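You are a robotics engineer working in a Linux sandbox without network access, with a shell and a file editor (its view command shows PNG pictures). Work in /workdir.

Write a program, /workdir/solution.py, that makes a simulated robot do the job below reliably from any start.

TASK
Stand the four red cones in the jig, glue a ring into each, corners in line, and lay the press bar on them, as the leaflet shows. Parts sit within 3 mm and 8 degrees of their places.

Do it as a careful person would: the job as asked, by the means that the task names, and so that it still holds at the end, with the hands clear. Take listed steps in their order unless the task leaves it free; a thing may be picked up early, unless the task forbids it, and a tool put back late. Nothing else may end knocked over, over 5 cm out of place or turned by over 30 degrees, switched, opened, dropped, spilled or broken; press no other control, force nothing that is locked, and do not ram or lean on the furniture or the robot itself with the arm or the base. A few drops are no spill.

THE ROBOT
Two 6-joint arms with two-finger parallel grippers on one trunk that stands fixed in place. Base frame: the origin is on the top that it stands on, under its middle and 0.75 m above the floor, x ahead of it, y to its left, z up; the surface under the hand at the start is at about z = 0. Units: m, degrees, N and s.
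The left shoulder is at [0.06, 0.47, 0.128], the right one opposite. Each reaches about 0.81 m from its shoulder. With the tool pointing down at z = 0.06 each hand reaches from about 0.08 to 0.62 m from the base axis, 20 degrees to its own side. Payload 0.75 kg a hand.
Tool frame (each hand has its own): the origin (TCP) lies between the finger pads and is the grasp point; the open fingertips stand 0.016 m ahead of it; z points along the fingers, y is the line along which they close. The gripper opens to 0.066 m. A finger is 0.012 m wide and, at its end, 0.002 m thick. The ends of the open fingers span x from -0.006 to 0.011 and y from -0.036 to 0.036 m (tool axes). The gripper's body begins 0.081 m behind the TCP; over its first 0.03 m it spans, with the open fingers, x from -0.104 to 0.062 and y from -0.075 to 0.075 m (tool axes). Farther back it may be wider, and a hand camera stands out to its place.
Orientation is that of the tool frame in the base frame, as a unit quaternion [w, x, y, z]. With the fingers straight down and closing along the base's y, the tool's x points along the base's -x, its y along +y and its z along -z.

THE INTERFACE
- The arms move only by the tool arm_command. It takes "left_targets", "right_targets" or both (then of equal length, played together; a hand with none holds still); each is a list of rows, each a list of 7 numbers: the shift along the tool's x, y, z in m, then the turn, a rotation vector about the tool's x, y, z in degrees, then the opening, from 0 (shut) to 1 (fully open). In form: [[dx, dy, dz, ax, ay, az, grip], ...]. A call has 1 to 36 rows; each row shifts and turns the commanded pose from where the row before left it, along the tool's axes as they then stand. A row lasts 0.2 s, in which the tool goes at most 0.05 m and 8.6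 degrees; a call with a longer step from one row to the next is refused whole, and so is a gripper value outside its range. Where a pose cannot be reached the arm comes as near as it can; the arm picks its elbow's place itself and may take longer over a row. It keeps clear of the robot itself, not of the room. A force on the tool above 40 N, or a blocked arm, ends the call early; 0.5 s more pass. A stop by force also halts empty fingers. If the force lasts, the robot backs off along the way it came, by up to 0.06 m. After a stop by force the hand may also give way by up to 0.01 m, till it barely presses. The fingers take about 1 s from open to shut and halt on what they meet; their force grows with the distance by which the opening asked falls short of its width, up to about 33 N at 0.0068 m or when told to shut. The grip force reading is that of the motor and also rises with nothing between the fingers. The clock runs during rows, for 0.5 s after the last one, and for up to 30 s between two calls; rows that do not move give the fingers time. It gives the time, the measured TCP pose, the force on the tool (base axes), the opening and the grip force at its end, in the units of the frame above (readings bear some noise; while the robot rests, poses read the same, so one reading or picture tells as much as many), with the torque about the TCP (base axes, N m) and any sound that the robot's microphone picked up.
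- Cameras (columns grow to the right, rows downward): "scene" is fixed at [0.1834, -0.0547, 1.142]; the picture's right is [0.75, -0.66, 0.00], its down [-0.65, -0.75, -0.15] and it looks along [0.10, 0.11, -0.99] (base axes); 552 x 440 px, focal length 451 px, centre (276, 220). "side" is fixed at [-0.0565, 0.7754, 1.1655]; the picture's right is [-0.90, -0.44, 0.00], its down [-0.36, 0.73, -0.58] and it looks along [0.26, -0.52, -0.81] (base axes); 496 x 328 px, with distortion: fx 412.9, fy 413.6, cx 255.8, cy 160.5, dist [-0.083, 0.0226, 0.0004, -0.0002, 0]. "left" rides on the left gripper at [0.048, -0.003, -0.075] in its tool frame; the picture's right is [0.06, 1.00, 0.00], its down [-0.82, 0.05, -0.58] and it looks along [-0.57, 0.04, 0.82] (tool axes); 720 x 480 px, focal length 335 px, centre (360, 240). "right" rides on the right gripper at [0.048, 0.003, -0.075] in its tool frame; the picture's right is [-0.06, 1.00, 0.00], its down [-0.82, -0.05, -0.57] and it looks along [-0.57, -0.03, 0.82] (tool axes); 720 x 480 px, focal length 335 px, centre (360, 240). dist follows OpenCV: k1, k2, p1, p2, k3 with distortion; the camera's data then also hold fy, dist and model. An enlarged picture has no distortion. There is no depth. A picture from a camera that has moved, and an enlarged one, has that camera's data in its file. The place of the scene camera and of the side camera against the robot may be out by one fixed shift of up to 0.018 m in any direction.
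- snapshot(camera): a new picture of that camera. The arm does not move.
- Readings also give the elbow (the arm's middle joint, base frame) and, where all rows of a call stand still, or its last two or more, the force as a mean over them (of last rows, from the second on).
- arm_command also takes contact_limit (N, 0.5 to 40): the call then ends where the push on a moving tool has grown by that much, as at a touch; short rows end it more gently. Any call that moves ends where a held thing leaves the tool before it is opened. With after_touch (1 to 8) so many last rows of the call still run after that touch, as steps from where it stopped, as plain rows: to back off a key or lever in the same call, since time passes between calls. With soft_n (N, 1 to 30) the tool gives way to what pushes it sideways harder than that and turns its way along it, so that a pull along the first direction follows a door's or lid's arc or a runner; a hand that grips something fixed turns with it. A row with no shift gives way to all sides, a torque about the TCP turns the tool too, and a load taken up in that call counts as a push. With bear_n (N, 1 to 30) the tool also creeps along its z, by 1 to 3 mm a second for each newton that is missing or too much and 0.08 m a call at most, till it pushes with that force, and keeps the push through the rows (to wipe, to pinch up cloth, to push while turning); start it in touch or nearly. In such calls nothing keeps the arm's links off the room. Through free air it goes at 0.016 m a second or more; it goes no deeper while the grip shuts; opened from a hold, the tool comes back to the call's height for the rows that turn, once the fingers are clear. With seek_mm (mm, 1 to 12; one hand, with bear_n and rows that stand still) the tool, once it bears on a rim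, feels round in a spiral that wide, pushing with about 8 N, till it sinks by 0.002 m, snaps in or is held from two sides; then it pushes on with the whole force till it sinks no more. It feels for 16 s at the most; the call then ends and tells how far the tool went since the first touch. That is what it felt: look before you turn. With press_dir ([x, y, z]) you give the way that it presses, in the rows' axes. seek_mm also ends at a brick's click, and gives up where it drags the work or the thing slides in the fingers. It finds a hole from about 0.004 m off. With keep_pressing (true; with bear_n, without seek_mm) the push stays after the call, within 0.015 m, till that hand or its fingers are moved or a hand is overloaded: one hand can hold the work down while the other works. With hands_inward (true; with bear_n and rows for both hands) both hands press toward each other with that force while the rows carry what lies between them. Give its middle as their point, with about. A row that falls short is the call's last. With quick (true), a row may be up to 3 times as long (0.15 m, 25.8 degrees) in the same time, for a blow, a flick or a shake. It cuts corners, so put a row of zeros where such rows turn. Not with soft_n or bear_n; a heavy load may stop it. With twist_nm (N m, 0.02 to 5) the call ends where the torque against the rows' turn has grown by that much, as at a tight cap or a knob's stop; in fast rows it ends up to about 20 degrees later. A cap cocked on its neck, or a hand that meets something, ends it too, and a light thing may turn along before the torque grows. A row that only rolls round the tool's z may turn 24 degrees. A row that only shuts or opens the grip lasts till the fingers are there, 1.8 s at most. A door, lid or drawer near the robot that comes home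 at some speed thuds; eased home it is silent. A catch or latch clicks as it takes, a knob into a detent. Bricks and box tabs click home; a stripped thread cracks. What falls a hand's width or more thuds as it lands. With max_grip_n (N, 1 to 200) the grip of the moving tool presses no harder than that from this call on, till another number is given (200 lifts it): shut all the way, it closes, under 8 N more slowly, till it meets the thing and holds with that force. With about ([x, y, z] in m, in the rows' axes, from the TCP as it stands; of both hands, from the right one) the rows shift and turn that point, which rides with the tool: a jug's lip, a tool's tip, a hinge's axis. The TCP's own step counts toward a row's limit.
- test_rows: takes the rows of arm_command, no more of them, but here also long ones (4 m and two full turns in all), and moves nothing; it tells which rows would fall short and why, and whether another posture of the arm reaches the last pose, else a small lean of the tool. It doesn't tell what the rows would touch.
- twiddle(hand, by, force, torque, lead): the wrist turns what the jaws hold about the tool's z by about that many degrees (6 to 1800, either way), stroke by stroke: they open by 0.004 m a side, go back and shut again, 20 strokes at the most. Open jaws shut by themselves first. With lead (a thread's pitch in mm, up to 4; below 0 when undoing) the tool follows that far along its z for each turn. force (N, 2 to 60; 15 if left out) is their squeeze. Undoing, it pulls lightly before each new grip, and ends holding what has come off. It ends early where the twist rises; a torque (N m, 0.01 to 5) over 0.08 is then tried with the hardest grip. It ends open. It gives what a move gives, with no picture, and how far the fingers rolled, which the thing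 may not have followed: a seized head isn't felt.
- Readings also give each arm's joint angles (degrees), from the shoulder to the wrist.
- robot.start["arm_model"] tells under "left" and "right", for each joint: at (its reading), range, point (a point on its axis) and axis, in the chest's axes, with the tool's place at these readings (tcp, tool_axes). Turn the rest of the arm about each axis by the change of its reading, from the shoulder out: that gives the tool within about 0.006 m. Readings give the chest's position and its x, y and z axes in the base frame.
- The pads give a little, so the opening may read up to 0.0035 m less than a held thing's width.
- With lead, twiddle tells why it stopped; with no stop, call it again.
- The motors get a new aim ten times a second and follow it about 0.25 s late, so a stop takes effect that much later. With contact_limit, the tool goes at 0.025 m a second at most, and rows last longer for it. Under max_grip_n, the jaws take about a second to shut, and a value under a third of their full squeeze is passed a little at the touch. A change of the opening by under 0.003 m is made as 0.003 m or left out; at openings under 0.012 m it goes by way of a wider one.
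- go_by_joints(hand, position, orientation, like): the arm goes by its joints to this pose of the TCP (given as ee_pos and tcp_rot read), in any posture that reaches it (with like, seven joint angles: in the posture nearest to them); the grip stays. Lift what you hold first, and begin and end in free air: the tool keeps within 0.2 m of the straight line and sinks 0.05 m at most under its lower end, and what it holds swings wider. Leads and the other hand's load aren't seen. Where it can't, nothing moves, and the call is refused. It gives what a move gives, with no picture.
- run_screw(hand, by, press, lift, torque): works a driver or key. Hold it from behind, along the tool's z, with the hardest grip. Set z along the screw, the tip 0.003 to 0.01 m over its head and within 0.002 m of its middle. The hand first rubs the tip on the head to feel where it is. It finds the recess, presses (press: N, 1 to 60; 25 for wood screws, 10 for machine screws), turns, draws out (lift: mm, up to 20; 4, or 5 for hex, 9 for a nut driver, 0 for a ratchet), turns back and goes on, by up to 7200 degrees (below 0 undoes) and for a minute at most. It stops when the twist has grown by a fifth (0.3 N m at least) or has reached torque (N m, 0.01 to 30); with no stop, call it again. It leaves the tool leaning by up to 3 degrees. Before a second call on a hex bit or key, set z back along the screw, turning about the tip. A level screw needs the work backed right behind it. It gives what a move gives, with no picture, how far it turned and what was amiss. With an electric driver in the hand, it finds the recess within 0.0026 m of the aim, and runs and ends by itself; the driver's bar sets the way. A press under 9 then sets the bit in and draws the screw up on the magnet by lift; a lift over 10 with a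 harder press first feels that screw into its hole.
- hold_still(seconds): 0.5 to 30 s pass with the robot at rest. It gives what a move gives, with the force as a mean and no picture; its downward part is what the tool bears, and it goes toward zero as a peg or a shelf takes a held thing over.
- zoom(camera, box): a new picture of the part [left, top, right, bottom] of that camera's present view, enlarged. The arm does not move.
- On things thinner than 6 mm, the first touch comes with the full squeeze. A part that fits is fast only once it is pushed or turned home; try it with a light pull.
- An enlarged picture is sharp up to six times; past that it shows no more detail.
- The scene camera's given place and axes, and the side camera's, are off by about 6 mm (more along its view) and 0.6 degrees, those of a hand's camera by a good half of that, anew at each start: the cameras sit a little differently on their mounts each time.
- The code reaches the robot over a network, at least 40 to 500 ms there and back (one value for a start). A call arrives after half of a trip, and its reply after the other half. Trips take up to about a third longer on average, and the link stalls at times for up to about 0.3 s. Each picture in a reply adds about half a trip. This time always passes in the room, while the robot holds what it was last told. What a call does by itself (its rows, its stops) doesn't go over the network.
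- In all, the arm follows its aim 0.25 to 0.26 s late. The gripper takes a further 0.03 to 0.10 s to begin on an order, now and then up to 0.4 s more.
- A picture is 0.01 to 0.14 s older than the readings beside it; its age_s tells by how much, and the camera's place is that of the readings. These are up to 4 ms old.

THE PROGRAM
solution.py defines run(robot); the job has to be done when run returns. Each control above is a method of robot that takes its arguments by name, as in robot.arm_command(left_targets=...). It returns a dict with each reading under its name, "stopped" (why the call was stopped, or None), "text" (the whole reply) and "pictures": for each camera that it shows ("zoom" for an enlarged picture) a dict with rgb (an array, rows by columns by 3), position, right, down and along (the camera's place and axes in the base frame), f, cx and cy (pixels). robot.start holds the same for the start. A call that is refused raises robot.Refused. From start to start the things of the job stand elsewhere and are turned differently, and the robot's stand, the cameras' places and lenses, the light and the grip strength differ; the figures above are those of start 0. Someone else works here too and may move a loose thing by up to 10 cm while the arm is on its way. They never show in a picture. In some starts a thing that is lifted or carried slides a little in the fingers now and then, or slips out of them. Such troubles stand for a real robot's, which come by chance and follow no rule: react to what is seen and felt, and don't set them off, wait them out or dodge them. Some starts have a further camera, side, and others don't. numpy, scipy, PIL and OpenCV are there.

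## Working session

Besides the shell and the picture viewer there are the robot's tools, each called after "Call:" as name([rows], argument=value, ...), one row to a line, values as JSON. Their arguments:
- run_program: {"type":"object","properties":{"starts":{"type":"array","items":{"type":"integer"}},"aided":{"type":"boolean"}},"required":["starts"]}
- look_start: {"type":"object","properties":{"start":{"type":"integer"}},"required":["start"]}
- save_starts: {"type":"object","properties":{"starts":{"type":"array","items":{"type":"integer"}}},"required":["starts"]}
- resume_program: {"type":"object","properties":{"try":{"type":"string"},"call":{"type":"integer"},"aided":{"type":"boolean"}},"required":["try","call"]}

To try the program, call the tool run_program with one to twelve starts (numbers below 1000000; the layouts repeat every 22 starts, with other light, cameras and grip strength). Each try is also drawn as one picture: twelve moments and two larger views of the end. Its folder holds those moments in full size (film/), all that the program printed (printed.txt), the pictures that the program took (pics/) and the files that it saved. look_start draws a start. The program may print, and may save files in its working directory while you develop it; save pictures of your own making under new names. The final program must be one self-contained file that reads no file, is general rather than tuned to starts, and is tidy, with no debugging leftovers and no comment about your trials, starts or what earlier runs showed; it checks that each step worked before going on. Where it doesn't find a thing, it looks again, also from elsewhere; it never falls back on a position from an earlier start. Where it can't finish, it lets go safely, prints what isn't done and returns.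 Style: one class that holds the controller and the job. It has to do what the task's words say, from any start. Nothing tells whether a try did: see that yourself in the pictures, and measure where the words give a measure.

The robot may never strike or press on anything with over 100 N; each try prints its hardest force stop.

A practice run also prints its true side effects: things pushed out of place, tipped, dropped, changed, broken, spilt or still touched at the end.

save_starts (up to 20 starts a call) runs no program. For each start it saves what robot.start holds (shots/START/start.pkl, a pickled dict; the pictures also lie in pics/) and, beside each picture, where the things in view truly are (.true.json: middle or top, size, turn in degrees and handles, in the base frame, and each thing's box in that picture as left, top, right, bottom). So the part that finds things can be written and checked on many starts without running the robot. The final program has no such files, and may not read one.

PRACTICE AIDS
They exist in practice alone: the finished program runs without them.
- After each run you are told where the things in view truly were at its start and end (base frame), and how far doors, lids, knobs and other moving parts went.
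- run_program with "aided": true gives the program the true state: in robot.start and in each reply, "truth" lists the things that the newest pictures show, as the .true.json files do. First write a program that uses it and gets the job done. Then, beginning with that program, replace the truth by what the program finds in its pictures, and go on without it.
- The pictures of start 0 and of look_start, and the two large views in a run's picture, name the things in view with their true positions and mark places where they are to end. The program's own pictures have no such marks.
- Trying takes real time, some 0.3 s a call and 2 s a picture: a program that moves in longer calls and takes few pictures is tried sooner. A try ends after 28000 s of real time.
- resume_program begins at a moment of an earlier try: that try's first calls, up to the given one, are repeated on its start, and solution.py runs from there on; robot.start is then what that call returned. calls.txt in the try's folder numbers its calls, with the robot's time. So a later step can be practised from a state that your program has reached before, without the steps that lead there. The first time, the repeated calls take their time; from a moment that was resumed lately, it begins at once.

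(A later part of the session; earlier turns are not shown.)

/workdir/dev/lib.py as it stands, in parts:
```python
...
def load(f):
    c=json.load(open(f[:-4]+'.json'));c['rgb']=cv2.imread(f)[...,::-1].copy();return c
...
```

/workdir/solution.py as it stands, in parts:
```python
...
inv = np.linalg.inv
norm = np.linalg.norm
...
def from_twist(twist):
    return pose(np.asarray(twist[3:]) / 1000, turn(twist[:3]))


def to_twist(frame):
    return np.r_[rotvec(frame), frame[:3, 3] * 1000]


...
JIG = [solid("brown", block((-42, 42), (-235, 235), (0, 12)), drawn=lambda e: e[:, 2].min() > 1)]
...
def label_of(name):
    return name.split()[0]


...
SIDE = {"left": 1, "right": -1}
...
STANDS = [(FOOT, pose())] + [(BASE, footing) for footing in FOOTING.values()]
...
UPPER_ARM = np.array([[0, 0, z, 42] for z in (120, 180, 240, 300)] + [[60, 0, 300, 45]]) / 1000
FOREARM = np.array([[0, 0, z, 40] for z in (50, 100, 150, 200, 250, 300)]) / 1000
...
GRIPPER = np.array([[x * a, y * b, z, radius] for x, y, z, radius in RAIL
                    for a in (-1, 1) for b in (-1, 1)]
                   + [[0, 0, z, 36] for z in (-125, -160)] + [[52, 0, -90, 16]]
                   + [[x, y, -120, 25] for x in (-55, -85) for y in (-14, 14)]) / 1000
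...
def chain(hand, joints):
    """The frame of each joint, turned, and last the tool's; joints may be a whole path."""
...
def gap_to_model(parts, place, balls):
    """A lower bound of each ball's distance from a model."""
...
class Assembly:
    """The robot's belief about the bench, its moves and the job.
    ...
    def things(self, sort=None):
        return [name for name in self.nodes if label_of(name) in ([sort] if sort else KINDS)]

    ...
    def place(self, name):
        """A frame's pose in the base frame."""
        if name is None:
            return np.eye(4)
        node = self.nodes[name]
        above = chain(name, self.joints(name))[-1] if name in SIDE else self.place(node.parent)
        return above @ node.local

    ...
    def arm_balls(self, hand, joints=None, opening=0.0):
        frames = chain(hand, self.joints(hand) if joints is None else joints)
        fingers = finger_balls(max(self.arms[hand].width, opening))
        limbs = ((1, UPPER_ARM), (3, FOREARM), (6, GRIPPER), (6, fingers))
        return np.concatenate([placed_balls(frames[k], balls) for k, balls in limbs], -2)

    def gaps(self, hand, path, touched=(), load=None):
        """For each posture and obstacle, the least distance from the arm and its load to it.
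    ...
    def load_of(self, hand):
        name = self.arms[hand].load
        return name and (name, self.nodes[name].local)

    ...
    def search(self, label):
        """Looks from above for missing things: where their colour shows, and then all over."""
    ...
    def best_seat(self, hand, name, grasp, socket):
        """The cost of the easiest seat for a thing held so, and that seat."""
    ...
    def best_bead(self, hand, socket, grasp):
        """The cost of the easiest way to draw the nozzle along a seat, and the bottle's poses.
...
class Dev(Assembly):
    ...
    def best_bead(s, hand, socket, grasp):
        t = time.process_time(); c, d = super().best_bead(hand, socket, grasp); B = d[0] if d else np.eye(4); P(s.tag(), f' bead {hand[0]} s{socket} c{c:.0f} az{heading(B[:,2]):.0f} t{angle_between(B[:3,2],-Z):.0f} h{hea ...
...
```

```bash
cd /workdir && n=$(./lg 084_start118 220 | grep -n "STOP" | head -1 | cut -d: -f1); ./lg 084_start118 220 | sed -n "$((n-30)),$((n+40))p" | grep -v creep
```

```text
[306 593s] r q [78. 23. 127. -106. 97. -32.] dq [-0.6 -0.2 0.2 -0.3 0.1 0.1] e [0.62 0.01 0.05 -0.12 -0.32 -0.1] flip [0 -1 1 0 0 0] mm [-3.2 3.6 -1.] w 18.4
[306 593s] AT bottle [9.93 26.04 7.76] rot [1.05 -154.76 0.53] miss 5.5 F [-9.2, 4.1, -6.3]
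[307 594s] r q [78. 23. 127. -106. 97. -31.] dq [-0.6 -0. -0. 0.1 0.3 0.1] e [0.59 0.03 0.15 -0.1 -0.12 0.43] flip [0 0 0 1 1 0] mm [-3.3 2.7 -0.9] w 18.4
[307 594s] AT bottle [9.97 25.48 7.77] rot [1.15 -154.92 -0.03] miss 4.9 F [-8.6, 4.4, -3.7]
[308 595s] r q [78. 23. 127. -105. 97. -31.] dq [-0.6 -0. -0.1 0.1 0.1 -0.4] e [0.59 -0.09 0.17 0.04 -0.24 0.41] flip [0 0 -1 0 0 -1] mm [-3.1 2.3 -0.8] w 18.4
[308 595s] AT bottle [9.98 25.18 7.97] rot [1.07 -154.76 -0.17] miss 4.5 F [-12.8, -0.2, -6.6]
[309 596s] r q [78. 23. 127. -105. 97. -31.] dq [-0.6 0.1 -0.2 -0. 0.2 -0.4] e [0.57 -0.06 0.18 0.03 -0.24 0.46] flip [0 1 0 0 0 0] mm [-3. 2.2 -1.] w 18.4
[309 596s] AT bottle [10.08 25.09 7.76] rot [1.08 -154.76 -0.17] miss 4.4 F [-17.8, -1.0, 0.0]
[310 596s] fit right bottle sh 0.79 n 186 odd 0 d [-0. 0.1 0.1 0. -0. -0.2] local [-161.6 -4.4 76.5 47.7 -0.6 28.] 
[311 596s] fit scene jig sh 0.91 n 146 odd 1 d [0. -0. 0. 0. -0. -0.] local 
[311 596s] fit scene cone 1 sh 0.78 n 40 odd 0 d [-0. 0. -0. 0. 0. -0.] local [-0.2 -0. -119.8 -0.2 -50.1 117.5] 
[311 596s] fit scene cone 3 sh 0.87 n 27 odd 0 d [0. -0. 0. -0.1 0. 0.] local [-0.1 0.1 -120.3 0.2 -150. 116.] 
[311 596s] fit scene cone 4 sh 1.00 n 38 odd 0 d [0. 0. 0. -0. -0. -0.] local [-0.1 -0. -120. 0.3 50.3 116.2] 
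[311 596s] fit scene bottle sh 0.80 n 67 odd 0 d [0. -0. 0. 0.1 0.2 0.1] local [-161.6 -4.4 76.6 47.7 -0.6 28.] 
[312 598s] r q [78. 23. 127. -106. 97. -31.] dq [-0.6 0.1 -0.1 -0.2 0.2 -0.3] e [0.64 -0.04 0.03 0.12 -0.25 -0.04] flip [0 0 0 -1 0 0] mm [-3.3 2.8 -0.8] w 18.4
[312 598s] AT bottle [9.8 25.5 7.93] rot [0.8 -154.72 0.27] miss 4.9 F [-22.3, -1.9, 0.9]
[313 599s] r q [78. 23. 126. -105. 97. -31.] dq [-0.6 0. -0. -0.1 0.2 0.] e [0.66 0.03 -0.11 0.27 -0.17 -0.12] flip [0 0 0 0 0 0] mm [-3.2 2.9 -0.8] w 18.4
[313 599s] AT bottle [9.83 25.69 7.94] rot [0.58 -154.73 0.19] miss 4.8 F [-24.5, 0.5, -1.5]
[314 600s] r q [78. 24. 126. -106. 98. -31.] dq [-0.7 -0. 0.1 -0.3 0.2 0.1] e [0.73 0.21 -0.1 0.12 0.25 -0.12] flip [0 0 1 0 0 1] mm [-4. 3. -0.4] w 18.4
[314 600s] AT bottle [9.4 25.69 8.09] rot [0.53 -155.13 0.4] miss 5.4 F [-27.7, 3.0, 0.1]
[315 601s] r q [78. 24. 126. -106. 98. -31.] dq [-0.7 -0.2 0.1 -0.1 -0.3 0.1] e [0.7 0.25 -0.05 -0.06 0.35 -0.12] flip [0 -1 0 0 -1 0] mm [-4. 3.1 -0.2] w 18.0
[315 601s] AT bottle [9.49 25.69 8.19] rot [0.61 -155.29 0.55] miss 5.6 F [-24.7, 7.5, -8.1]
[316 602s] r q [78. 23. 126. -105. 97. -31.] dq [-0.7 -0.2 0.1 0.1 -0.4 0.1] e [0.62 0.03 -0.1 0.16 -0.23 -0.19] flip [0 0 0 0 0 0] mm [-3.1 3.1 -0.8] w 18.0
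[316 602s] AT bottle [10.02 25.8 7.94] rot [0.65 -154.72 0.34] miss 4.9 F [-27.8, 6.9, -8.7]
[317 602s] fit right bottle sh 0.78 n 175 odd 0 d [0. -0.2 -0.1 0.1 0. -0.3] local [-161.5 -4.5 76.8 48. -0.6 28.] 
[318 602s] fit scene jig sh 0.92 n 146 odd 1 d [0. -0. 0. 0. -0. -0.] local 
[318 602s] fit scene cone 1 sh 0.84 n 42 odd 0 d [-0. 0. -0. 0. 0. -0.] local [-0.2 0. -119.8 -0.3 -50.1 117.5] 
[318 602s] fit scene cone 3 sh 0.93 n 28 odd 0 d [0. -0. 0. -0. 0. 0.] local [-0.1 0.1 -120.3 0.2 -150. 116.1] 
[318 602s] fit scene cone 4 sh 1.00 n 38 odd 0 d [0. 0. 0. -0. -0. -0.] local [-0.1 -0. -120. 0.3 50.3 116.2] 
[318 602s] fit scene bottle sh 0.78 n 63 odd 0 d [0. -0. -0. 0.1 0.1 0.1] local [-161.5 -4.5 76.8 48. -0.6 28.] 
 STOP stopped in row 1 (right hand): the arm was blocked (hand on something outside); the commanded pose is now the measured one | time_s: 604.8 / left_ee_pos: [0.2941, 0.4746, 0.3816] / left_tcp_rot: [0.084, -0.007, 0.9
[319 605s] !! TROUBLE the right arm was stopped: stopped in row 1 (right hand): the arm was blocked (hand on something outside); the commanded pose is now the measured one
[319 605s] == recover []
[321 608s] r q [78. 15. 126. -106. 95. -40.] dq [0. -8.5 -0.6 -0.9 -2.5 -8.8] e [-0.03 0.21 0.47 0.13 0.26 0.09] flip [0 0 0 0 0 0] mm [-0.2 -2.2 -2.7] w 18.0
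[321 608s] rest right bottle c0 [-0. -0. -4. -7. 0. 1.] cpu 0.0
[321 608s] route 96 gap -4 cpu 0.3
[322 615s] r q [-2. 9. 125. 54. 72. -132.] dq [-80.6 -6.5 -1.7 159.6 -23.2 -91.3] e [-0.1 0.38 0.27 0.42 0.36 -0.98] flip [0 1 1 1 0 0] mm [-1.8 0.7 -1.3] w 18.0
[323 615s] fit right jig sh 0.88 n 84 odd 0 d [-0.1 -0.1 -0.1 0. 0.1 -0.9] local 
[323 615s] fit right bottle sh 0.70 n 159 odd 1 d [-0.1 -0.1 0.4 -0.2 -0.1 0.] local [-161.6 -4.1 77. 47.9 -0.6 28.1] 
[323 615s] rest right bottle c0 [-0. -0. -3. -7. 0. 1.] cpu 0.0
[323 615s] == set_down ['right']
[324 617s] r q [-2. 13. 125. 55. 68. -136.] dq [0. 4. 1.4 1.4 -4. -4.4] e [0.04 0.29 -1.1 0.05 0.13 0.32] flip [0 0 0 0 0 0] mm [6.1 0.2 2.1] w 18.0
[324 617s] AT bottle [86.03 -154.99 -6.35] rot [0.27 -0.5 -83.26] miss 6.7 F [1.3, -0.2, 0.7]
[325 618s] r q [-2. 13. 126. 55. 68. -137.] dq [-0. -0.3 1.1 -0.1 -0.1 -0.3] e [0.05 -0.32 -0.18 0.28 -0.15 -0.07] flip [0 -1 0 0 0 0] mm [2.4 0.5 2.4] w 18.0
[325 618s] AT bottle [82.25 -154.71 -6.03] rot [0.41 -0.6 -83.32] miss 3.9 F [6.1, 0.5, 0.3]
[326 620s] grip right 0.066 {} 0.0656 0.1
[326 620s] route 78 gap 30 cpu 0.0
[327 625s] r q [-2. -23. 83. 1. 111. -1.] dq [2.4 -34.6 -44.5 -55.3 44.4 136.9] e [-1.95 -1.22 1.2 0.73 -0.84 -1.12] flip [1 0 -1 -1 1 1] mm [-3.5 -5.4 -0.7] w 65.6
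[327 625s] CHECKPOINT 327_recover call 327
 offsets {'left': array([0.47, -0. , -0.08, -1.74, 1.21, 0.]), 'right': array([0.67, -0.32, 0.48, -2.74, 1.05, 1.97])}
[328 625s] fit scene jig sh 0.78 n 116 odd 0 d [0. 0. -0. -0. 0. 0.] local 
[328 625s] fit scene bar sh 0.85 n 94 odd 0 d [0. -0. 0. 0. 0. -0.] local 
[328 625s] MISS scene camera bottle
[329 625s] fit scene bottle sh 0.71 n 65 odd 1 d [-0. -0. 4. 0.6 -0.2 0.] local 
[329 625s] fit scene ring 3 sh 0.70 n 31 odd 0 d [0. -0. -0. 0.1 0.1 0.] local 
[329 625s] == glue_ring [0]
[329 625s] grasp right ring 3 [181.69 -381.21 0.] head -166 slant 15 on thing 15 at 24 tips 9 cpu 0.5
[329 625s] == pick ['bottle']
[329 625s] bead r s0 c198 az-150 t35 h7 cpu 2.8
[329 625s] bead r s0 c285 az120 t25 h-17 cpu 3.7
[329 625s] bead r s0 c453 az120 t35 h-22 cpu 3.6
[329 625s] bead r s0 c199 az-150 t35 h7 cpu 2.7
[329 625s] bead r s0 c285 az120 t25 h-17 cpu 3.7
[329 625s] bead r s0 c453 az120 t35 h-22 cpu 3.7
[329 625s] bead r s0 c163 az-90 t35 h138 cpu 2.8
[329 625s] bead r s0 c163 az-90 t35 h138 cpu 2.5
[329 625s] grasp right bottle [361.92 -338.55 0.] head 101 slant 68 on thing 68 at 48 tips 34 cpu 26.7
[329 625s] route 84 gap 27 cpu 0.0
[330 658s] r q [-17. 25. 115. 53. 91. -144.] dq [-17.2 46.7 32.9 52.9 -20.4 -144.5] e [2.2 1.07 -0.94 -0.82 0.45 1.39] flip [-1 1 1 1 -1 -1] mm [-1.9 10. -3.8] w 65.6
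[331 658s] fit right jig sh 0.88 n 135 odd 1 d [0.1 -0. -0.1 1.2 -0.6 0.6] local 
[331 658s] fit right bottle sh 0.86 n 136 odd 5 d [0.1 -0.2 -4. -0.8 -0.6 1.2] local 
```

```bash
cd /workdir && n=$(./lg 084_start118 220 | grep -n "STOP" | head -1 | cut -d: -f1); ./lg 084_start118 220 | sed -n "$((n-75)),$((n-30))p" | grep -v creep; ls runs/084_start118/pics | grep -E "^(30[0-9]|31[0-9])"; ls runs/084_start118/film; cat dev/sheet.py
```

```text
[288 525s] bead r s0 c218 az-150 t35 h7 cpu 4.0
[288 525s] bead r s0 c314 az150 t25 h-8 cpu 4.4
[288 525s] bead r s0 c429 az150 t25 h-10 cpu 4.4
[288 525s] bead r s0 c217 az-150 t35 h7 cpu 3.7
[288 525s] bead r s0 c314 az150 t25 h-8 cpu 4.4
[288 525s] bead r s0 c429 az150 t25 h-10 cpu 4.1
[288 525s] bead r s0 c173 az-150 t25 h6 cpu 3.0
[288 525s] bead r s0 c173 az-150 t25 h6 cpu 3.2
[288 525s] grasp right bottle [364.16 -343.63 0.] head 100 slant 68 on thing 68 at 48 tips 34 cpu 32.5
[288 525s] route 62 gap 23 cpu 0.2
[289 562s] r q [-20. 23. 115. 54. 90. -146.] dq [-76.3 16.8 25.9 45.9 18.6 -110.6] e [-0.17 -0.73 -0.97 0.9 -0.08 -0.14] flip [0 1 1 1 0 -1] mm [8.2 -1.9 6.9] w 66.0
[290 562s] fit right jig sh 0.85 n 140 odd 1 d [0.3 -0.1 0. 0.8 -0.7 1.5] local 
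[290 562s] fit right bottle sh 0.84 n 122 odd 1 d [0.1 -0.1 -0.7 -3.6 -0.8 0.4] local 
[291 566s] r q [-14. 23. 122. 59. 85. -148.] dq [5.6 0.9 6.1 4.5 -5.5 -2.4] e [-0.22 -0.1 0.21 -0.05 -0.05 -0.09] flip [1 0 0 0 -1 0] mm [-0.7 -1. -0.1] w 66.0
[292 566s] fit right bottle sh 0.78 n 145 odd 0 d [-0. -0. 0.4 0.1 0.2 0.2] local 
[293 569s] r q [-9. 24. 123. 63. 81. -149.] dq [5. 1. 1.9 3.8 -3.5 -1.3] e [0.04 -0.05 0.05 -0.06 -0.21 0.25] flip [0 0 0 0 0 0] mm [-0. -0. -0.5] w 66.0
[294 569s] fit right bottle sh 0.77 n 183 odd 1 d [0. -0.1 0.4 0.3 -0.1 0.1] local 
[295 573s] grip right 0 {'max_grip_n': 19} 0.0201 20.3
[296 574s] r q [-9. 19. 123. 62. 83. -145.] dq [-0. -5. -0.2 -0.6 2.4 4.6] e [-0.02 -0.01 -0.03 -0.09 -0.16 -0.26] flip [0 -1 -1 -1 1 1] mm [0.3 -0.4 -0.5] w 20.1
[296 574s] AT bottle [84.35 -157.5 22.18] rot [-0.01 -0.51 -80.05] miss 1.0 F [1.3, -0.4, -3.5]
[297 574s] fit right bottle sh 0.67 n 133 odd 0 d [-0.2 -0.8 -0.4 0.4 0.6 -0.1] local [-148.5 0.1 101.7 43.3 -1.1 18.4] 
[297 574s] CHECKPOINT 297_pick call 297
 offsets {'left': array([0.47, 0. , -0.08, -1.74, 1.22, 0.]), 'right': array([0.67, -0.33, 0.49, -2.74, 1.04, 1.97])}
[297 574s] == lay_bead ['right', 0]
[297 574s] bead r s0 c156 az180 t25 h-0 cpu 1.8
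[297 574s] route 93 gap 25 cpu 0.2
[298 584s] r q [87. 6. 130. -89. 86. -46.] dq [96.4 -13.8 5.6 -151.3 2.2 99.3] e [-0.08 0.46 0.61 0.31 0.32 -0.71] flip [-1 1 1 0 0 0] mm [0.3 -3.7 -4.8] w 18.4
[299 584s] MISS right camera cone 3
[299 584s] fit right bottle sh 0.85 n 197 odd 351 d [-0.7 17.9 -3.1 -6.3 -0.5 -6.3] local [-161.4 -4.5 76.9 46.9 -0.6 26.5] 
[300 584s] fit scene jig sh 0.89 n 170 odd 0 d [0. -0. 0. 0. 0. -0.] local 
[300 584s] fit scene cone 1 sh 0.93 n 68 odd 0 d [-0. -0. -0. -0. 0. -0.1] local [-0.2 -0. -119.7 -0.2 -50.1 117.6] 
[300 584s] fit scene cone 4 sh 1.00 n 34 odd 0 d [-0. -0. 0. -0. -0. -0.] local [-0.1 -0. -120. 0.3 50.2 116.2] 
[300 584s] fit scene bottle sh 0.68 n 65 odd 1 d [0.1 0. -0.1 -2.4 -0.3 -2.2] local [-161.4 -4.6 76.8 46.9 -0.7 29.4] 
[301 589s] r q [78. 23. 127. -105. 98. -32.] dq [-8.8 17.2 -3. -16. 12. 14.8] e [0.17 -0.01 0.24 -0.34 0.02 -0.2] flip [0 0 -1 0 0 0] mm [-1.2 0.9 -0.1] w 18.4
[301 589s] AT bottle [12.09 23.61 8.37] rot [0.32 -155.13 0.69] miss 2.1 F [-6.3, -5.1, 5.0]
[302 590s] r q [78. 23. 126. -105. 98. -32.] dq [-0.2 -0. -0.2 0.3 -0. 0.2] e [0.16 0.11 -0.08 0.11 -0.05 -0.04] flip [0 0 0 1 0 0] mm [-0.7 0.8 -0.7] w 18.4
[302 590s] AT bottle [12.47 23.83 7.92] rot [0.04 -154.9 0.12] miss 1.4 F [-6.9, -6.4, 4.5]
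[303 590s] fit right bottle sh 0.80 n 187 odd 2 d [-0.1 0.2 0.1 0.4 -0.1 -0.4] local [-161.6 -4.5 76.6 47.5 -0.7 29.3] 
[304 590s] fit scene jig sh 0.94 n 151 odd 1 d [0. -0. 0. 0. 0. -0.] local 
[304 590s] fit scene cone 1 sh 0.86 n 44 odd 0 d [-0. 0. -0. 0. 0. -0.1] local [-0.2 -0. -119.8 -0.2 -50.1 117.5] 
[304 590s] fit scene cone 3 sh 0.83 n 25 odd 0 d [0. -0. 0. -0.1 0. -0.] local [-0.1 0.1 -120.4 0.2 -150. 116.] 
[304 590s] fit scene cone 4 sh 1.00 n 36 odd 0 d [0. -0. 0. -0. -0. -0.] local [-0.1 -0. -120. 0.3 50.2 116.2] 
[304 590s] fit scene bottle sh 0.77 n 63 odd 1 d [-0. -0.1 -0. 1.8 -0.2 1.3] local [-161.6 -4.5 76.6 47.5 -0.6 27.9] 
[305 592s] r q [78. 24. 126. -105. 97. -32.] dq [-0.6 0. -0. -0.6 -0.1 0.1] e [0.6 0.17 -0.21 0.34 -0.06 -0.12] flip [0 0 0 -1 -1 0] mm [-2.9 2.7 -1.1] w 18.4
[305 592s] AT bottle [10.22 25.54 7.58] rot [0.34 -154.78 0.16] miss 4.4 F [-9.8, -4.2, 3.1]
[306 593s] r q [78. 23. 127. -106. 97. -32.] dq [-0.6 -0.2 0.2 -0.3 0.1 0.1] e [0.62 0.01 0.05 -0.12 -0.32 -0.1] flip [0 -1 1 0 0 0] mm [-3.2 3.6 -1.] w 18.4
304_right.json
304_right.png
306_right.json
306_right.png
308_right.json
308_right.png
311_right.json
311_right.png
313_right.json
313_right.png
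316_right.json
316_right.png
00_0s.png
01_33s.png
02_57s.png
03_100s.png
04_144s.png
05_181s.png
06_288s.png
07_358s.png
08_471s.png
09_625s.png
10_699s.png
11_791s.png
import cv2,numpy as np,sys,glob
d=sys.argv[1]; fs=[(glob.glob(f'runs/{d}/o{int(k):03d}_*')+glob.glob(f'runs/{d}/pics/{int(k)-1:03d}_*.png'))[0] for k in sys.argv[2:]]
cols=2 if len(fs)<=4 else 3; W,H=(720,480) if cols==2 else (540,360)
ims=[cv2.putText(cv2.resize(cv2.imread(f),(W,H)),f.split('/')[-1],(5,20),0,.6,(255,0,255),2) for f in fs]
while len(ims)%cols: ims.append(0*ims[0])
cv2.imwrite('v/a.png',np.vstack([np.hstack(ims[i:i+cols]) for i in range(0,len(ims),cols)]))
```

```bash
cd /workdir && sed -n 500,682p src/f_core.py; sed -n 1,20p src/f_core.py; sed -n '/^GRIPPER/,/^def /p' src/e_arm.py
```

```text
            else:
                del self.nodes[name]

    def calibrate_camera(self, hand):
        """Finds how the hand's camera sits, from the fingertips that it sees."""
        view = self.snapshot(hand)
        fit = fit_model(view, fingertips(self.arms[hand].width), self.seen_from(view.camera, hand),
                        self.doubt_between(view.camera, hand), good=0.9)
        if fit.share > 0.6:
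            self.absorb(view.camera, hand, fit)

    # ------------------------------------------------------------ keeping clear

    def arm_balls(self, hand, joints=None, opening=0.0):
        frames = chain(hand, self.joints(hand) if joints is None else joints)
        fingers = finger_balls(max(self.arms[hand].width, opening))
        limbs = ((1, UPPER_ARM), (3, FOREARM), (6, GRIPPER), (6, fingers))
        return np.concatenate([placed_balls(frames[k], balls) for k, balls in limbs], -2)

    def gaps(self, hand, path, touched=(), load=None):
        """For each posture and obstacle, the least distance from the arm and its load to it.

        Fingers and load may come near the touched things. load is a thing and its pose in the
        hand; without one, the fingers are taken to be open.
        """
        arm, path = self.arms[hand], np.atleast_2d(path)
        opening = max(arm.width, 0 if load else arm.opening)
        balls = self.arm_balls(hand, path, opening)
        fingers = finger_balls(opening, KNUCKLE if "bench" in touched else FINGER)
        as_read = placed_balls(chain(hand, path - arm.offsets)[-1], np.vstack([GRIPPER, fingers]))
        upper, body = len(UPPER_ARM), len(UPPER_ARM) + len(FOREARM) + len(GRIPPER)
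        if load:
            carried = placed_balls(chain(hand, path)[-1] @ load[1], kind_of(load[0]).balls)
            balls = np.concatenate([balls, carried], 1)
        checks = [(parts, place, balls[:, upper:]) for parts, place in STANDS + [(POLE, pose())]]
        checks += [(FLOOR, pose(), balls[:, :body if "bench" in touched else None]),
                   (NO_ENTRY, FOOTING[hand], as_read)]
        if "jig" in self.nodes:
            bench = pose(self.place("jig")[:3, 3])
            checks += [(WALLS, bench, balls), (LEAFLET, bench, balls[:, :body])]
        for name in self.things():
            if name != arm.load and not (load and name == load[0]):
                checks.append((kind_of(name).parts, self.place(name),
                               balls[:, :body if name in touched else None]))
        other = self.arm_balls(other_hand(hand))
        apart = norm(balls[:, :body, None, :3] - other[:, :3], axis=-1)
        apart = (apart - balls[:, :body, None, 3] - other[:, 3]).min((1, 2)) - 0.02
        return np.stack([gap_to_model(*check).min(1) for check in checks] + [apart], 1)

    def posture(self, hand, tool):
        """The joint angles that bring the tool to a pose; None if the arm can't take them."""
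        joints = solve_arm(hand, tool @ inv(self.nodes[hand].local))
        return None if joints is None or leeway(joints) < 0 else joints

    def strain(self, hand, tools, touched=(), load=None, leave=0.0):
        """A cost of passing through these tool poses, once the other arm is out of the way.

        It is high near joint limits and obstacles, and where the arm has been stopped before.
        """
        path = [self.posture(hand, tool) for tool in tools]
        if any(joints is None for joints in path) or abs(np.diff(path, axis=0)).max(initial=0) > 45:
            return np.inf
        gaps, room = self.gaps(hand, path, touched, load).min(0)[:-1], leeway(np.array(path))
        if gaps.min() < -leave or room < 3:
            return np.inf
        failures = sum(abs(path - joints).max(1).min() < 12 for joints in self.arms[hand].shunned)
        return 150 * ((ramp(-gaps, -0.025, 0) ** 2).sum() + ramp(-room, -20, 0) ** 2 + failures)

    def load_of(self, hand):
        name = self.arms[hand].load
        return name and (name, self.nodes[name].local)

    def tracks(self, first, last, loaded):
        """Rough ways between two points: straight and, for a load, round the jig's near side."""
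        tracks = [np.array([first, last])]
        if loaded:
            x, y, _ = self.place("jig")[:3, 3]
            ends = tracks[0].clip([-1, y - 0.28, -1], [x - 0.085, y + 0.28, 1])
            corners = ends + 0.04 * np.sign(ends[::-1] - ends) * Y * (abs(ends[:, 1:2] - y) < 0.17)
            tracks += [np.vstack([first, corners[picked], last]) for picked in ([0], [1], [0, 1])]
        return tracks

    def route(self, hand, start, goal):
        """A path of joint angles from the start to the goal that keeps clear of everything.

        Arches over some rough ways are tried first; the best is then bent at random.
        A load is carried low, not far and over free bench.
        """
        load = self.load_of(hand)
        ends = self.gaps(hand, [start, goal], load=load)
        outlines = [carry(self.place(name), kind_of(name).balls[:, :3])[:, :2]
                    for name in self.things() if name != self.arms[hand].load]
        crowd = KDTree(np.vstack(outlines + [[0, 0]]))

        def drafted(stops):
            path = np.vstack([np.linspace(a, b, 2 + int(abs(b - a).max() / 2))
                              for a, b in zip((start, *stops), (*stops, goal))])
            cost = 4 * efforts(hand, path).sum()
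            if load:
                points = chain(hand, path)[-1][:, :3, 3]
                hazard = 4 * points[:, 2] + 4 * ramp(-crowd.query(points[:, :2])[0], -0.045, -0.015)
                cost += 150 * hazard[1:] @ norm(np.diff(points, axis=0), axis=1)
            return Record(stops=stops, path=path, cost=cost)

        def better(best, way):
            if way.cost < best.cost:
                gone = np.r_[0, np.cumsum(abs(np.diff(way.path, axis=0)).max(1))][:, None]
                wanted = np.minimum(ends[0] + (gone - 3) / 1200,
                                    ends[1] + (gone[-1] - gone - 3) / 1200)
                gaps = self.gaps(hand, way.path, load=load)
                lack = (wanted.clip(max=MARGIN) - gaps).clip(min=0) * 1000
                way.touches = (gaps < np.minimum(0.004, ends.min(0) - 0.002)).any()
                way.clear = lack.max() < 3 and not way.touches
                way.cost += (lack ** 2 * (1 + 9 * ramp(-gaps, -0.012, 0))).sum() + 500 * way.touches
            return min(best, way, key=lambda way: way.cost)

        best = better(Record(cost=np.inf), drafted(np.linspace(start, goal, 7)[1:-1]))
        if load or not best.clear:
            tracks = self.tracks(*chain(hand, [start, goal])[-1][:, :3, 3], load)
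            drafts = map(drafted, arches(hand, start, goal, tracks))
            for way in sorted(drafts, key=lambda way: way.cost):
                best = better(best, way)
        for trial in range(900):
            if best.clear or trial >= 100 and not best.touches:
                return best.path
            moved = self.random.random((len(best.stops), 1)) < 0.4
            bend = moved * self.random.standard_normal(6) * self.random.choice((2, 5, 12))
            best = better(best, drafted(np.clip(best.stops + bend, LOWEST, HIGHEST)))
        raise RuntimeError(f"the {hand} arm finds no free way")

    # ------------------------------------------------------------ moving

    def take_readings(self, reply):
        self.clock = reply["time_s"]
        for hand, arm in self.arms.items():
            w, x, y, z = reply[hand + "_tcp_rot"]
            arm.tool = pose(reply[hand + "_ee_pos"], Rotation.from_quat([x, y, z, w]).as_matrix())
            arm.width = reply[hand + "_gripper_width"]
            arm.reading = np.delete(reply[hand + "_joint angles"], 2) * joint_signs(hand)
            finer = solve_arm(hand, arm.tool)
            if finer is not None and abs(finer - arm.reading).max() < 0.6:
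                arm.reading = finer

    def restart_command(self, hand):
        """At the start and after a stop, the commanded pose is the measured one."""
        arm = self.arms[hand]
        arm.command, arm.commanded_tool, arm.lean = arm.reading, arm.tool, np.zeros(6)

    def send(self, hand, rows, **options):
        """Plays rows and checks that the arm wasn't stopped and that it still has its load."""
        arm = self.arms[hand]
        before = arm.reading
        reply = self.robot.arm_command(**{hand + "_targets": rows}, **options)
        self.take_readings(reply)
        self.fade_slack(hand, abs(arm.reading - before).sum())
        stopped = reply["stopped"] or ""
        short = "out of reach" in reply["text"] and np.any(np.array(rows)[:, :6])
        if stopped or short:
            self.restart_command(hand)
            arm.adrift = not stopped
        if "left the tool" in stopped:
            # The load may only have turned, as the fingers will show once they rest.
            self.take_readings(self.robot.hold_still(seconds=1.0))
        if arm.load and arm.width < arm.least_width / 2:
            name, arm.load, self.last_let_go = arm.load, None, self.clock
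            self.forget(name)
            raise RuntimeError(f"the {name} slipped out of the fingers")
        if stopped or short:
            arm.shunned.append(self.joints(hand))
            raise RuntimeError(f"the {hand} arm was stopped: {stopped or 'out of reach'}")
        if arm.load:
            self.add_doubt(arm.load, CREEP)

    def realign(self, hand):
        """After a move that fell short the commanded pose is unknown, till it is given outright."""
        arm = self.arms[hand]
        x, y, z, w = Rotation.from_matrix(arm.commanded_tool[:3, :3]).as_quat().tolist()
        self.take_readings(self.robot.go_by_joints(
            hand=hand, position=arm.commanded_tool[:3, 3].tolist(), orientation=[w, x, y, z],
            like=np.insert(arm.command * joint_signs(hand), 2, 0).tolist()))
        arm.adrift = False

    def play(self, hand, path, speed, pressing=False):
# ---------------------------------------------------------------- the controller

JOINT_DOUBT = spread(0.5, 0.6, 0.6, 1.8, 1.6, 3.2)
SLACK = spread(0.5, 0.5, 0.5, 1.8, 1.8, 1.8)
FIT_NOISE = spread(0.2, 0.2, 0.2, 0.3, 0.3, 0.3)
ON_BENCH = spread(0.2, 0.2, 14, 14, 14, 0.3)
TUMBLING = spread(13, 13, 13, 11, 11, 11)
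IN_HAND = spread(7, 7, 7, 5, 5, 5)
CREEP = spread(0.3, 0.3, 0.3, 0.2, 0.2, 0.2)
MARGIN = 0.022
STAND_OFF = 0.075
WITHDRAWAL = 0.055
PARKED = np.array([0.0, -22, 82, 0, 112, 0])
LOOKOUTS = np.array([(0.3, -0.3, 0), (0.3, 0.3, 0), (0.15, -0.15, 0), (0.15, 0.15, 0),
                     (0.45, -0.1, 0), (0.4, -0.52, 0), (0.4, 0.52, 0)])
SEAT_HEIGHT = {"cone": 0.1165, "ring": 0.1005, "bar": 0.1165}
BAR_ON_PINS = PIN_TOP - SEAT_HEIGHT["bar"] - HOLES[0, 2]  # above its seat, where it meets the pins
RING_BITE = 0.007
RING_ORDER = (3, 2, 1, 0)
# The stretches of a seat that a bead of glue may cover: a cost and the directions of their ends.
GRIPPER = np.array([[x * a, y * b, z, radius] for x, y, z, radius in RAIL
                    for a in (-1, 1) for b in (-1, 1)]
                   + [[0, 0, z, 36] for z in (-125, -160)] + [[52, 0, -90, 16]]
                   + [[x, y, -120, 25] for x in (-55, -85) for y in (-14, 14)]) / 1000
FINGER = np.array([[3.5 + side * x, y, z, radius] for side in (-1, 1) for x, y, z, radius in
                   ((3, 1.5, 14, 2), (4, 2.5, 6, 3.5), (5.5, 3.5, -4, 5), (7, 5.5, -17, 7),
                    (8.5, 8, -33, 10), (11, 10, -50, 12), (14, 11, -67, 14))]) / 1000
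# The part of a finger that counts when its tip reaches along the bench toward the arm's own base.
KNUCKLE = np.array([[0, 0, -30, 18]]) / 1000


def other_hand(hand):
```

```bash
cd /workdir && ls runs/084_start118/pics | grep png | sed -n '/29[6-9]\|30[0-9]\|31[0-9]/p' | tr '\n' ' '; python3 dev/sheet.py 084_start118 299 300 317 318; cat > dev/t118.py <<'E'
import pickle, sys
exec(open('solution.py').read().split('# ================= development')[0])
np.set_printoptions(precision=3, suppress=True, linewidth=200)
job = Assembly.__new__(Assembly); job.__dict__.update(pickle.load(open('runs/084_start118/cp_297_pick.pkl', 'rb')))
job.nodes['bottle'].local = from_twist(np.array([-161.6, -4.5, 76.6, 47.7, -0.6, 28.]))
hand = 'right'
for q in ([78, 23, 127, -105.5, 97, -31],):
    q = np.array(q, float)
    g = job.gaps(hand, q, load=job.load_of(hand))[0]
    names = [f'stand{k}' for k in range(len(STANDS))] + ['pole', 'floor', 'noentry', 'walls', 'leaflet'] + [n for n in job.things() if n != 'bottle'] + ['other']
    print([(n, round(x * 1e3)) for n, x in zip(names, g)])
    print([F[:3, 3] for F in chain(hand, q)])
    balls = job.arm_balls(hand, q[None])[0]
    gj = gap_to_model(JIG, job.place('jig'), balls[None])[0]
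    k = np.argsort(gj)[:5]; print(k, gj[k], balls[k], len(UPPER_ARM), len(FOREARM), len(GRIPPER))
print(job.place('jig'))
E
python3 dev/t118.py
```

```text
298_right.png 299_zoom.png 304_right.png 306_right.png 308_right.png 311_right.png 313_right.png 316_right.png [('stand0', 60), ('stand1', 60), ('stand2', 60), ('pole', 60), ('floor', 32), ('noentry', 60), ('walls', 60), ('leaflet', 60), ('jig', 1), ('cone 1', 3), ('cone 2', 60), ('cone 3', -2), ('cone 4', 53), ('bar', 60), ('ring 1', 60), ('ring 2', 8), ('ring 4', 60), ('ring 3', 60), ('other', 537)]
[array([ 0.06 , -0.47 ,  0.128]), array([ 0.06 , -0.47 ,  0.128]), array([ 0.096, -0.301,  0.381]), array([ 0.096, -0.301,  0.381]), array([ 0.127, -0.155,  0.121]), array([ 0.127, -0.155,  0.121]), array([ 0.321, -0.161,  0.168])]
[33 31 32 30 24] [0.001 0.01  0.01  0.019 0.033] [[ 0.224 -0.174  0.058  0.025]
 [ 0.217 -0.173  0.087  0.025]
 [ 0.226 -0.146  0.057  0.025]
 [ 0.218 -0.145  0.086  0.025]
 [ 0.237 -0.228  0.139  0.007]] 5 6 23
[[ 1.     0.002  0.     0.279]
 [-0.002  1.    -0.003 -0.033]
 [-0.     0.003  1.    -0.   ]
 [ 0.     0.     0.     1.   ]]
```

View /workdir/v/a.png

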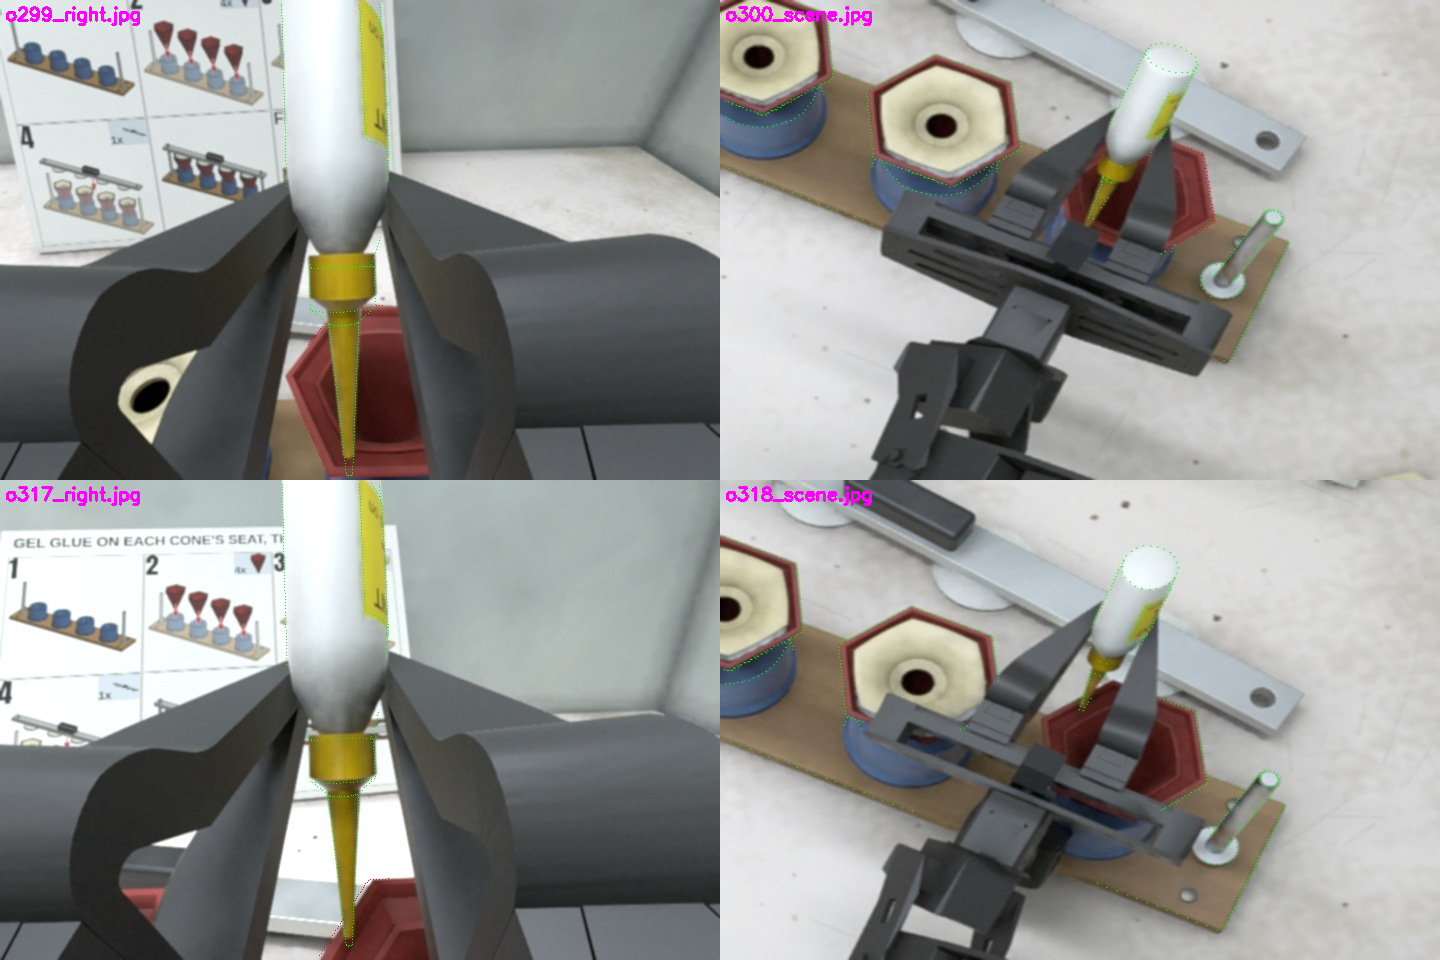

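```bash
cd /workdir && sed -n '/def absorb/,/def fade_slack/p' src/f_core.py; cat > dev/slides.py <<'E'
import pickle, sys, glob, re
exec(open('solution.py').read().split('# ================= development')[0])
np.set_printoptions(precision=1, suppress=True, linewidth=200)
def nums(s): return [float(x) for x in re.findall(r'-?\d+\.?\d*(?:e-?\d+)?', s)]
allv = {}
for f in sorted(glob.glob('runs/0*_start*/log.txt')):
    if str(int(f[5:8])) not in sys.argv[1:]: continue
    L = open(f).read().split('\n'); step = None
    for i, l in enumerate(L):
        m = re.search(r'== (stand_cone|glue_ring|lay_bar|put_back) ?\[(\d)?', l)
        if m: step = m.group(1), int(m.group(2) or 0)
        if 'CHECKPOINT' in l and '_pick ' in l and step and step[0] != 'put_back':
            fit = [x for x in L[i - 4:i] if ' fit ' in x and 'local [' in x][-1]
            name = re.search(r'fit \w+ (cone \d|ring \d|bottle|bar)', fit).group(1)
            a = np.array(nums(fit.split('local')[1].split(']')[0])); b = None; later = None; hovered = False
            for x in L[i + 1:i + 140]:
                if 'TROUBLE' in x or 'grip ' in x or ' rest ' in x: break
                if ' AT ' in x: hovered = True
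                if f' {name} sh' in x and 'local [' in x:
                    v = np.array(nums(x.split('local')[1].split(']')[0]))
                    if not hovered: b = v
                    later = v
            if b is None: continue
            d = norm(to_twist(inv(from_twist(a)) @ from_twist(b))); d2 = norm(to_twist(inv(from_twist(b)) @ from_twist(later)))
            allv.setdefault(label_of(name), []).append((d, d2))
            if d > 6 or d2 > 6:
                job = Assembly.__new__(Assembly); job.__dict__.update(pickle.load(open(f[:-7] + 'cp_' + l.split()[3] + '.pkl', 'rb')))
                hand = [h for h in SIDE if job.arms[h].load][0]
                plan = (lambda g: job.best_bead(hand, step[1], g)) if name == 'bottle' else (lambda g: job.best_seat(hand, name, g, step[1]))
                c0, p0 = plan(inv(from_twist(a))); job.nodes[name].local = from_twist(later); c1, p1 = plan(inv(from_twist(later)))
                same = p1 is not None and np.shape(p0) == np.shape(p1) and np.allclose(p0, p1, atol=.02)
                print(f[5:-8], l.split()[3], name, step[1], f'd {d:.1f} later {d2:.1f}', to_twist(inv(from_twist(a)) @ from_twist(later)), f'cost {c0:.0f} -> {c1:.0f} same {same}', flush=True)
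for k, v in allv.items(): print(k, len(v), np.percentile(v, [50, 90, 95, 100], axis=0).T)
E
OMP_NUM_THREADS=1 python3 dev/slides.py 57 58 60 83 84
```

```text
    def absorb(self, camera, name, fit, wanted=True):
        """Takes a fit into the belief, unless it is too odd to be true; tells which.

        The odd fit of a wanted thing means that it has strayed or, on the jig, that the hand has.
        """
        change, removed, oddness = self.weigh(camera, name, fit)
        if oddness > 22:
            hand = self.nodes[camera].parent
            if name == "jig" or name in self.seated.values():
                if hand and oddness < 150:
                    self.add_doubt(hand, 4 * SLACK)
            elif wanted:
                self.add_doubt(name, 4 * self.nodes[name].wander)
            change, removed, oddness = self.weigh(camera, name, fit)
            if oddness > 45:
                return False
        self.doubt -= (removed + removed.T) / 2
        for other, node in self.nodes.items():
            node.local = node.local @ from_twist(change[self.slots[other]])
        for hand, arm in self.arms.items():
            arm.offsets = arm.offsets + change[self.slots[hand + " joints"]]
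        return True

    def fade_slack(self, hand, degrees):Traceback (most recent call last):
  File "/workdir/dev/slides.py", line 14, in <module>
    name = re.search(r'fit \w+ (cone \d|ring \d|bottle|bar)', fit).group(1)
           ^^^^^^^^^^^^^^^^^^^^^^^^^^^^^^^^^^^^^^^^^^^^^^^^^^^^^^^^^^^^^
AttributeError: 'NoneType' object has no attribute 'group'
```

```bash
cd /workdir && sed -i "s/for x in L\[i - 4:i\] if ' fit ' in x and 'local \[' in x\]\[-1\]/for x in L[i - 6:i] if re.search(r'fit \\\\w+ (cone|ring|bottle|bar)', x) and 'local [' in x][-1]/" dev/slides.py && OMP_NUM_THREADS=1 python3 dev/slides.py 57 58 60 83 84
```

```text
Traceback (most recent call last):
  File "/workdir/dev/slides.py", line 13, in <module>
    fit = [x for x in L[i - 6:i] if re.search(r'fit \w+ (cone|ring|bottle|bar)', x) and 'local [' in x][-1]
          ~~~~~~~~~~~~~~~~~~~~~~~~~~~~~~~~~~~~~~~~~~~~~~~~~~~~~~~~~~~~~~~~~~~~~~~~~~~~~~~~~~~~~~~~~~~~~^^^^
IndexError: list index out of range
```

```bash
cd /workdir && python3 - <<'E'
s = open('dev/slides.py').read()
s = s.replace("""and 'local [' in x][-1]
""", """and 'local [' in x]
            if not fit: continue
            fit = fit[-1]
""")
open('dev/slides.py', 'w').write(s)
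E
OMP_NUM_THREADS=1 python3 dev/slides.py 57 58 60 83 84
```

```text
057_start63 129_pick bottle 3 d 10.5 later 0.3 [ 1.3  6.5  0.7 -6.6  1.3 -4.6] cost 229 -> 284 same False
057_start68 225_pick bottle 1 d 1.6 later 9.1 [ 0.5  8.   0.7 -3.8  0.1 -4.3] cost 123 -> 206 same False
057_start70 198_pick ring 3 2 d 7.4 later 0.2 [ 0.6  0.6  0.5 -0.2 -0.5 -7.4] cost 45 -> 45 same True
057_start70 218_pick bottle 1 d 7.6 later 0.9 [ 0.8  6.4 -3.3  3.1  0.4 -1.6] cost 140 -> 251 same False
058_start75 309_pick ring 1 0 d 6.9 later 0.2 [ 1.6  1.7  0.3  0.2  0.1 -6.6] cost 30 -> 29 same True
058_start80 162_pick ring 2 3 d 6.8 later 0.2 [-1.4  0.2  0.  -0.  -0.8 -6.6] cost 63 -> 63 same True
058_start80 185_pick bottle 2 d 0.4 later 8.3 [ 1.2  2.1 -8.1 -0.   0.   0.9] cost 200 -> 234 same False
058_start81 208_pick bottle 3 d 1.7 later 8.2 [ 1.4  4.1 -1.4 -4.2  1.7 -6.7] cost 320 -> 382 same False
058_start84 131_pick bottle 3 d 8.2 later 0.4 [-0.   0.5 -8.4 -1.  -0.3 -1.2] cost 262 -> 264 same False
060_start89 155_pick ring 1 3 d 7.4 later 0.3 [-0.1 -0.4 -0.3  0.2  0.4 -7.5] cost 52 -> 53 same True
060_start95 186_pick ring 3 3 d 6.3 later 0.2 [-2.1  0.2 -0.2 -0.1 -1.1 -5.9] cost 68 -> 68 same True
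084_start118 277_pick ring 2 1 d 6.8 later 0.5 [-0.4  0.1 -0.2 -0.2 -0.1 -6.5] cost 50 -> 50 same True
084_start118 297_pick bottle 0 d 21.6 later 1.8 [-0.8 17.9 -3.1 -7.3 -0.5 -7.9] cost 155 -> 452 same False
084_start119 142_pick bottle 3 d 0.3 later 6.2 [-0.5  2.4  5.3 -2.1 -0.7 -1.5] cost 351 -> 393 same False
084_start120 205_pick ring 3 2 d 6.0 later 0.9 [ 0.5  0.3  2.7  0.1 -0.3 -5.7] cost 45 -> 45 same True
084_start124 153_pick ring 1 3 d 7.2 later 0.1 [-5.1  0.4  0.1 -0.2 -1.2 -4.9] cost 63 -> 112 same True
084_start125 311_pick bar 0 d 7.0 later 0.3 [-0.3 -1.7  0.2  1.6 -1.2 -6.5] cost 26 -> 26 same True
084_start127 189_pick bottle 2 d 6.6 later 0.7 [-0.3  4.3 -0.2 -3.3 -0.3 -4.1] cost 122 -> 148 same False
bottle 254 [[ 0.8  2.1  2.8 21.6]
 [ 0.3  0.9  1.3  9.1]]
ring 246 [[0.4 1.1 4.7 7.4]
 [0.2 0.3 0.5 3.1]]
bar 57 [[0.2 0.6 0.7 7. ]
 [0.6 2.5 3.3 5. ]]
```

```bash
cd /workdir && python3 - <<'E'
import glob, re
for f in sorted(glob.glob('runs/084_start*/log.txt')):
    seq = []
    for l in open(f):
        if ' fit ' in l and ' ring ' in l and 'local [' in l: 
            if 'SEAT' not in l and not (seq and seq[-1] == 'go'): seq = []
        if ' AT ring' in l:
            b = re.findall(r'\[([^\]]*)\]', l); v = [float(x) for x in b[1].split()]
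            seq.append(f'({(v[0]**2+v[1]**2)**.5:.1f},{v[2]:.1f})')
        if 'needed 0' in l: seq.append('age ' + l.split()[4]); seq.append('go')
        if ' SEAT ring' in l and seq and seq[-1] == 'go':
            if len(seq) > 4: print(f[5:-8], *seq, re.findall(r'\[([^\]]*)\]', l)[1])
            seq = []
E
```

```text
084_start116 (1.3,10.2) (1.9,8.1) (1.2,10.6) (2.0,11.7) age 41.5 go  0.4 -0.2  0.   0.7 -0.3  0.7
084_start118 (1.4,10.7) (1.6,9.2) (0.9,9.3) age 35.7 go -0.7  0.4  0.5  0.1  0.2  1. 
084_start118 (1.2,8.2) (1.3,9.3) (1.8,10.1) (1.8,10.1) (0.7,9.2) age 38.4 go -0.3  0.1  1.2 -0.1 -0.3  1.1
084_start119 (2.2,15.8) (1.7,9.6) (1.8,9.7) (1.5,13.4) (1.5,9.8) age 40.7 go  1.   0.4 -1.4  0.3  0.6  1.3
084_start119 (1.5,8.4) (1.6,7.3) (0.9,6.8) age 41.0 go -1.6  0.1  0.4  0.4 -0.3  1.1
084_start119 (2.1,7.8) (1.3,6.6) (0.9,6.5) age 40.4 go -0.4  0.2  0.2  0.2  0.2  1. 
084_start123 (1.8,10.4) (2.2,9.9) (0.7,9.1) age 37.7 go  0.3  0.8  0.1 -0.1  0.2  1.1
084_start124 (2.7,12.4) (2.0,11.9) (0.7,10.6) age 42.8 go -0.   0.7  0.8 -0.7 -0.2  1.1
084_start127 (1.7,15.1) (1.6,8.9) (1.0,10.2) age 43.7 go -0.4  1.3  0.   0.2  0.2  1. 
```

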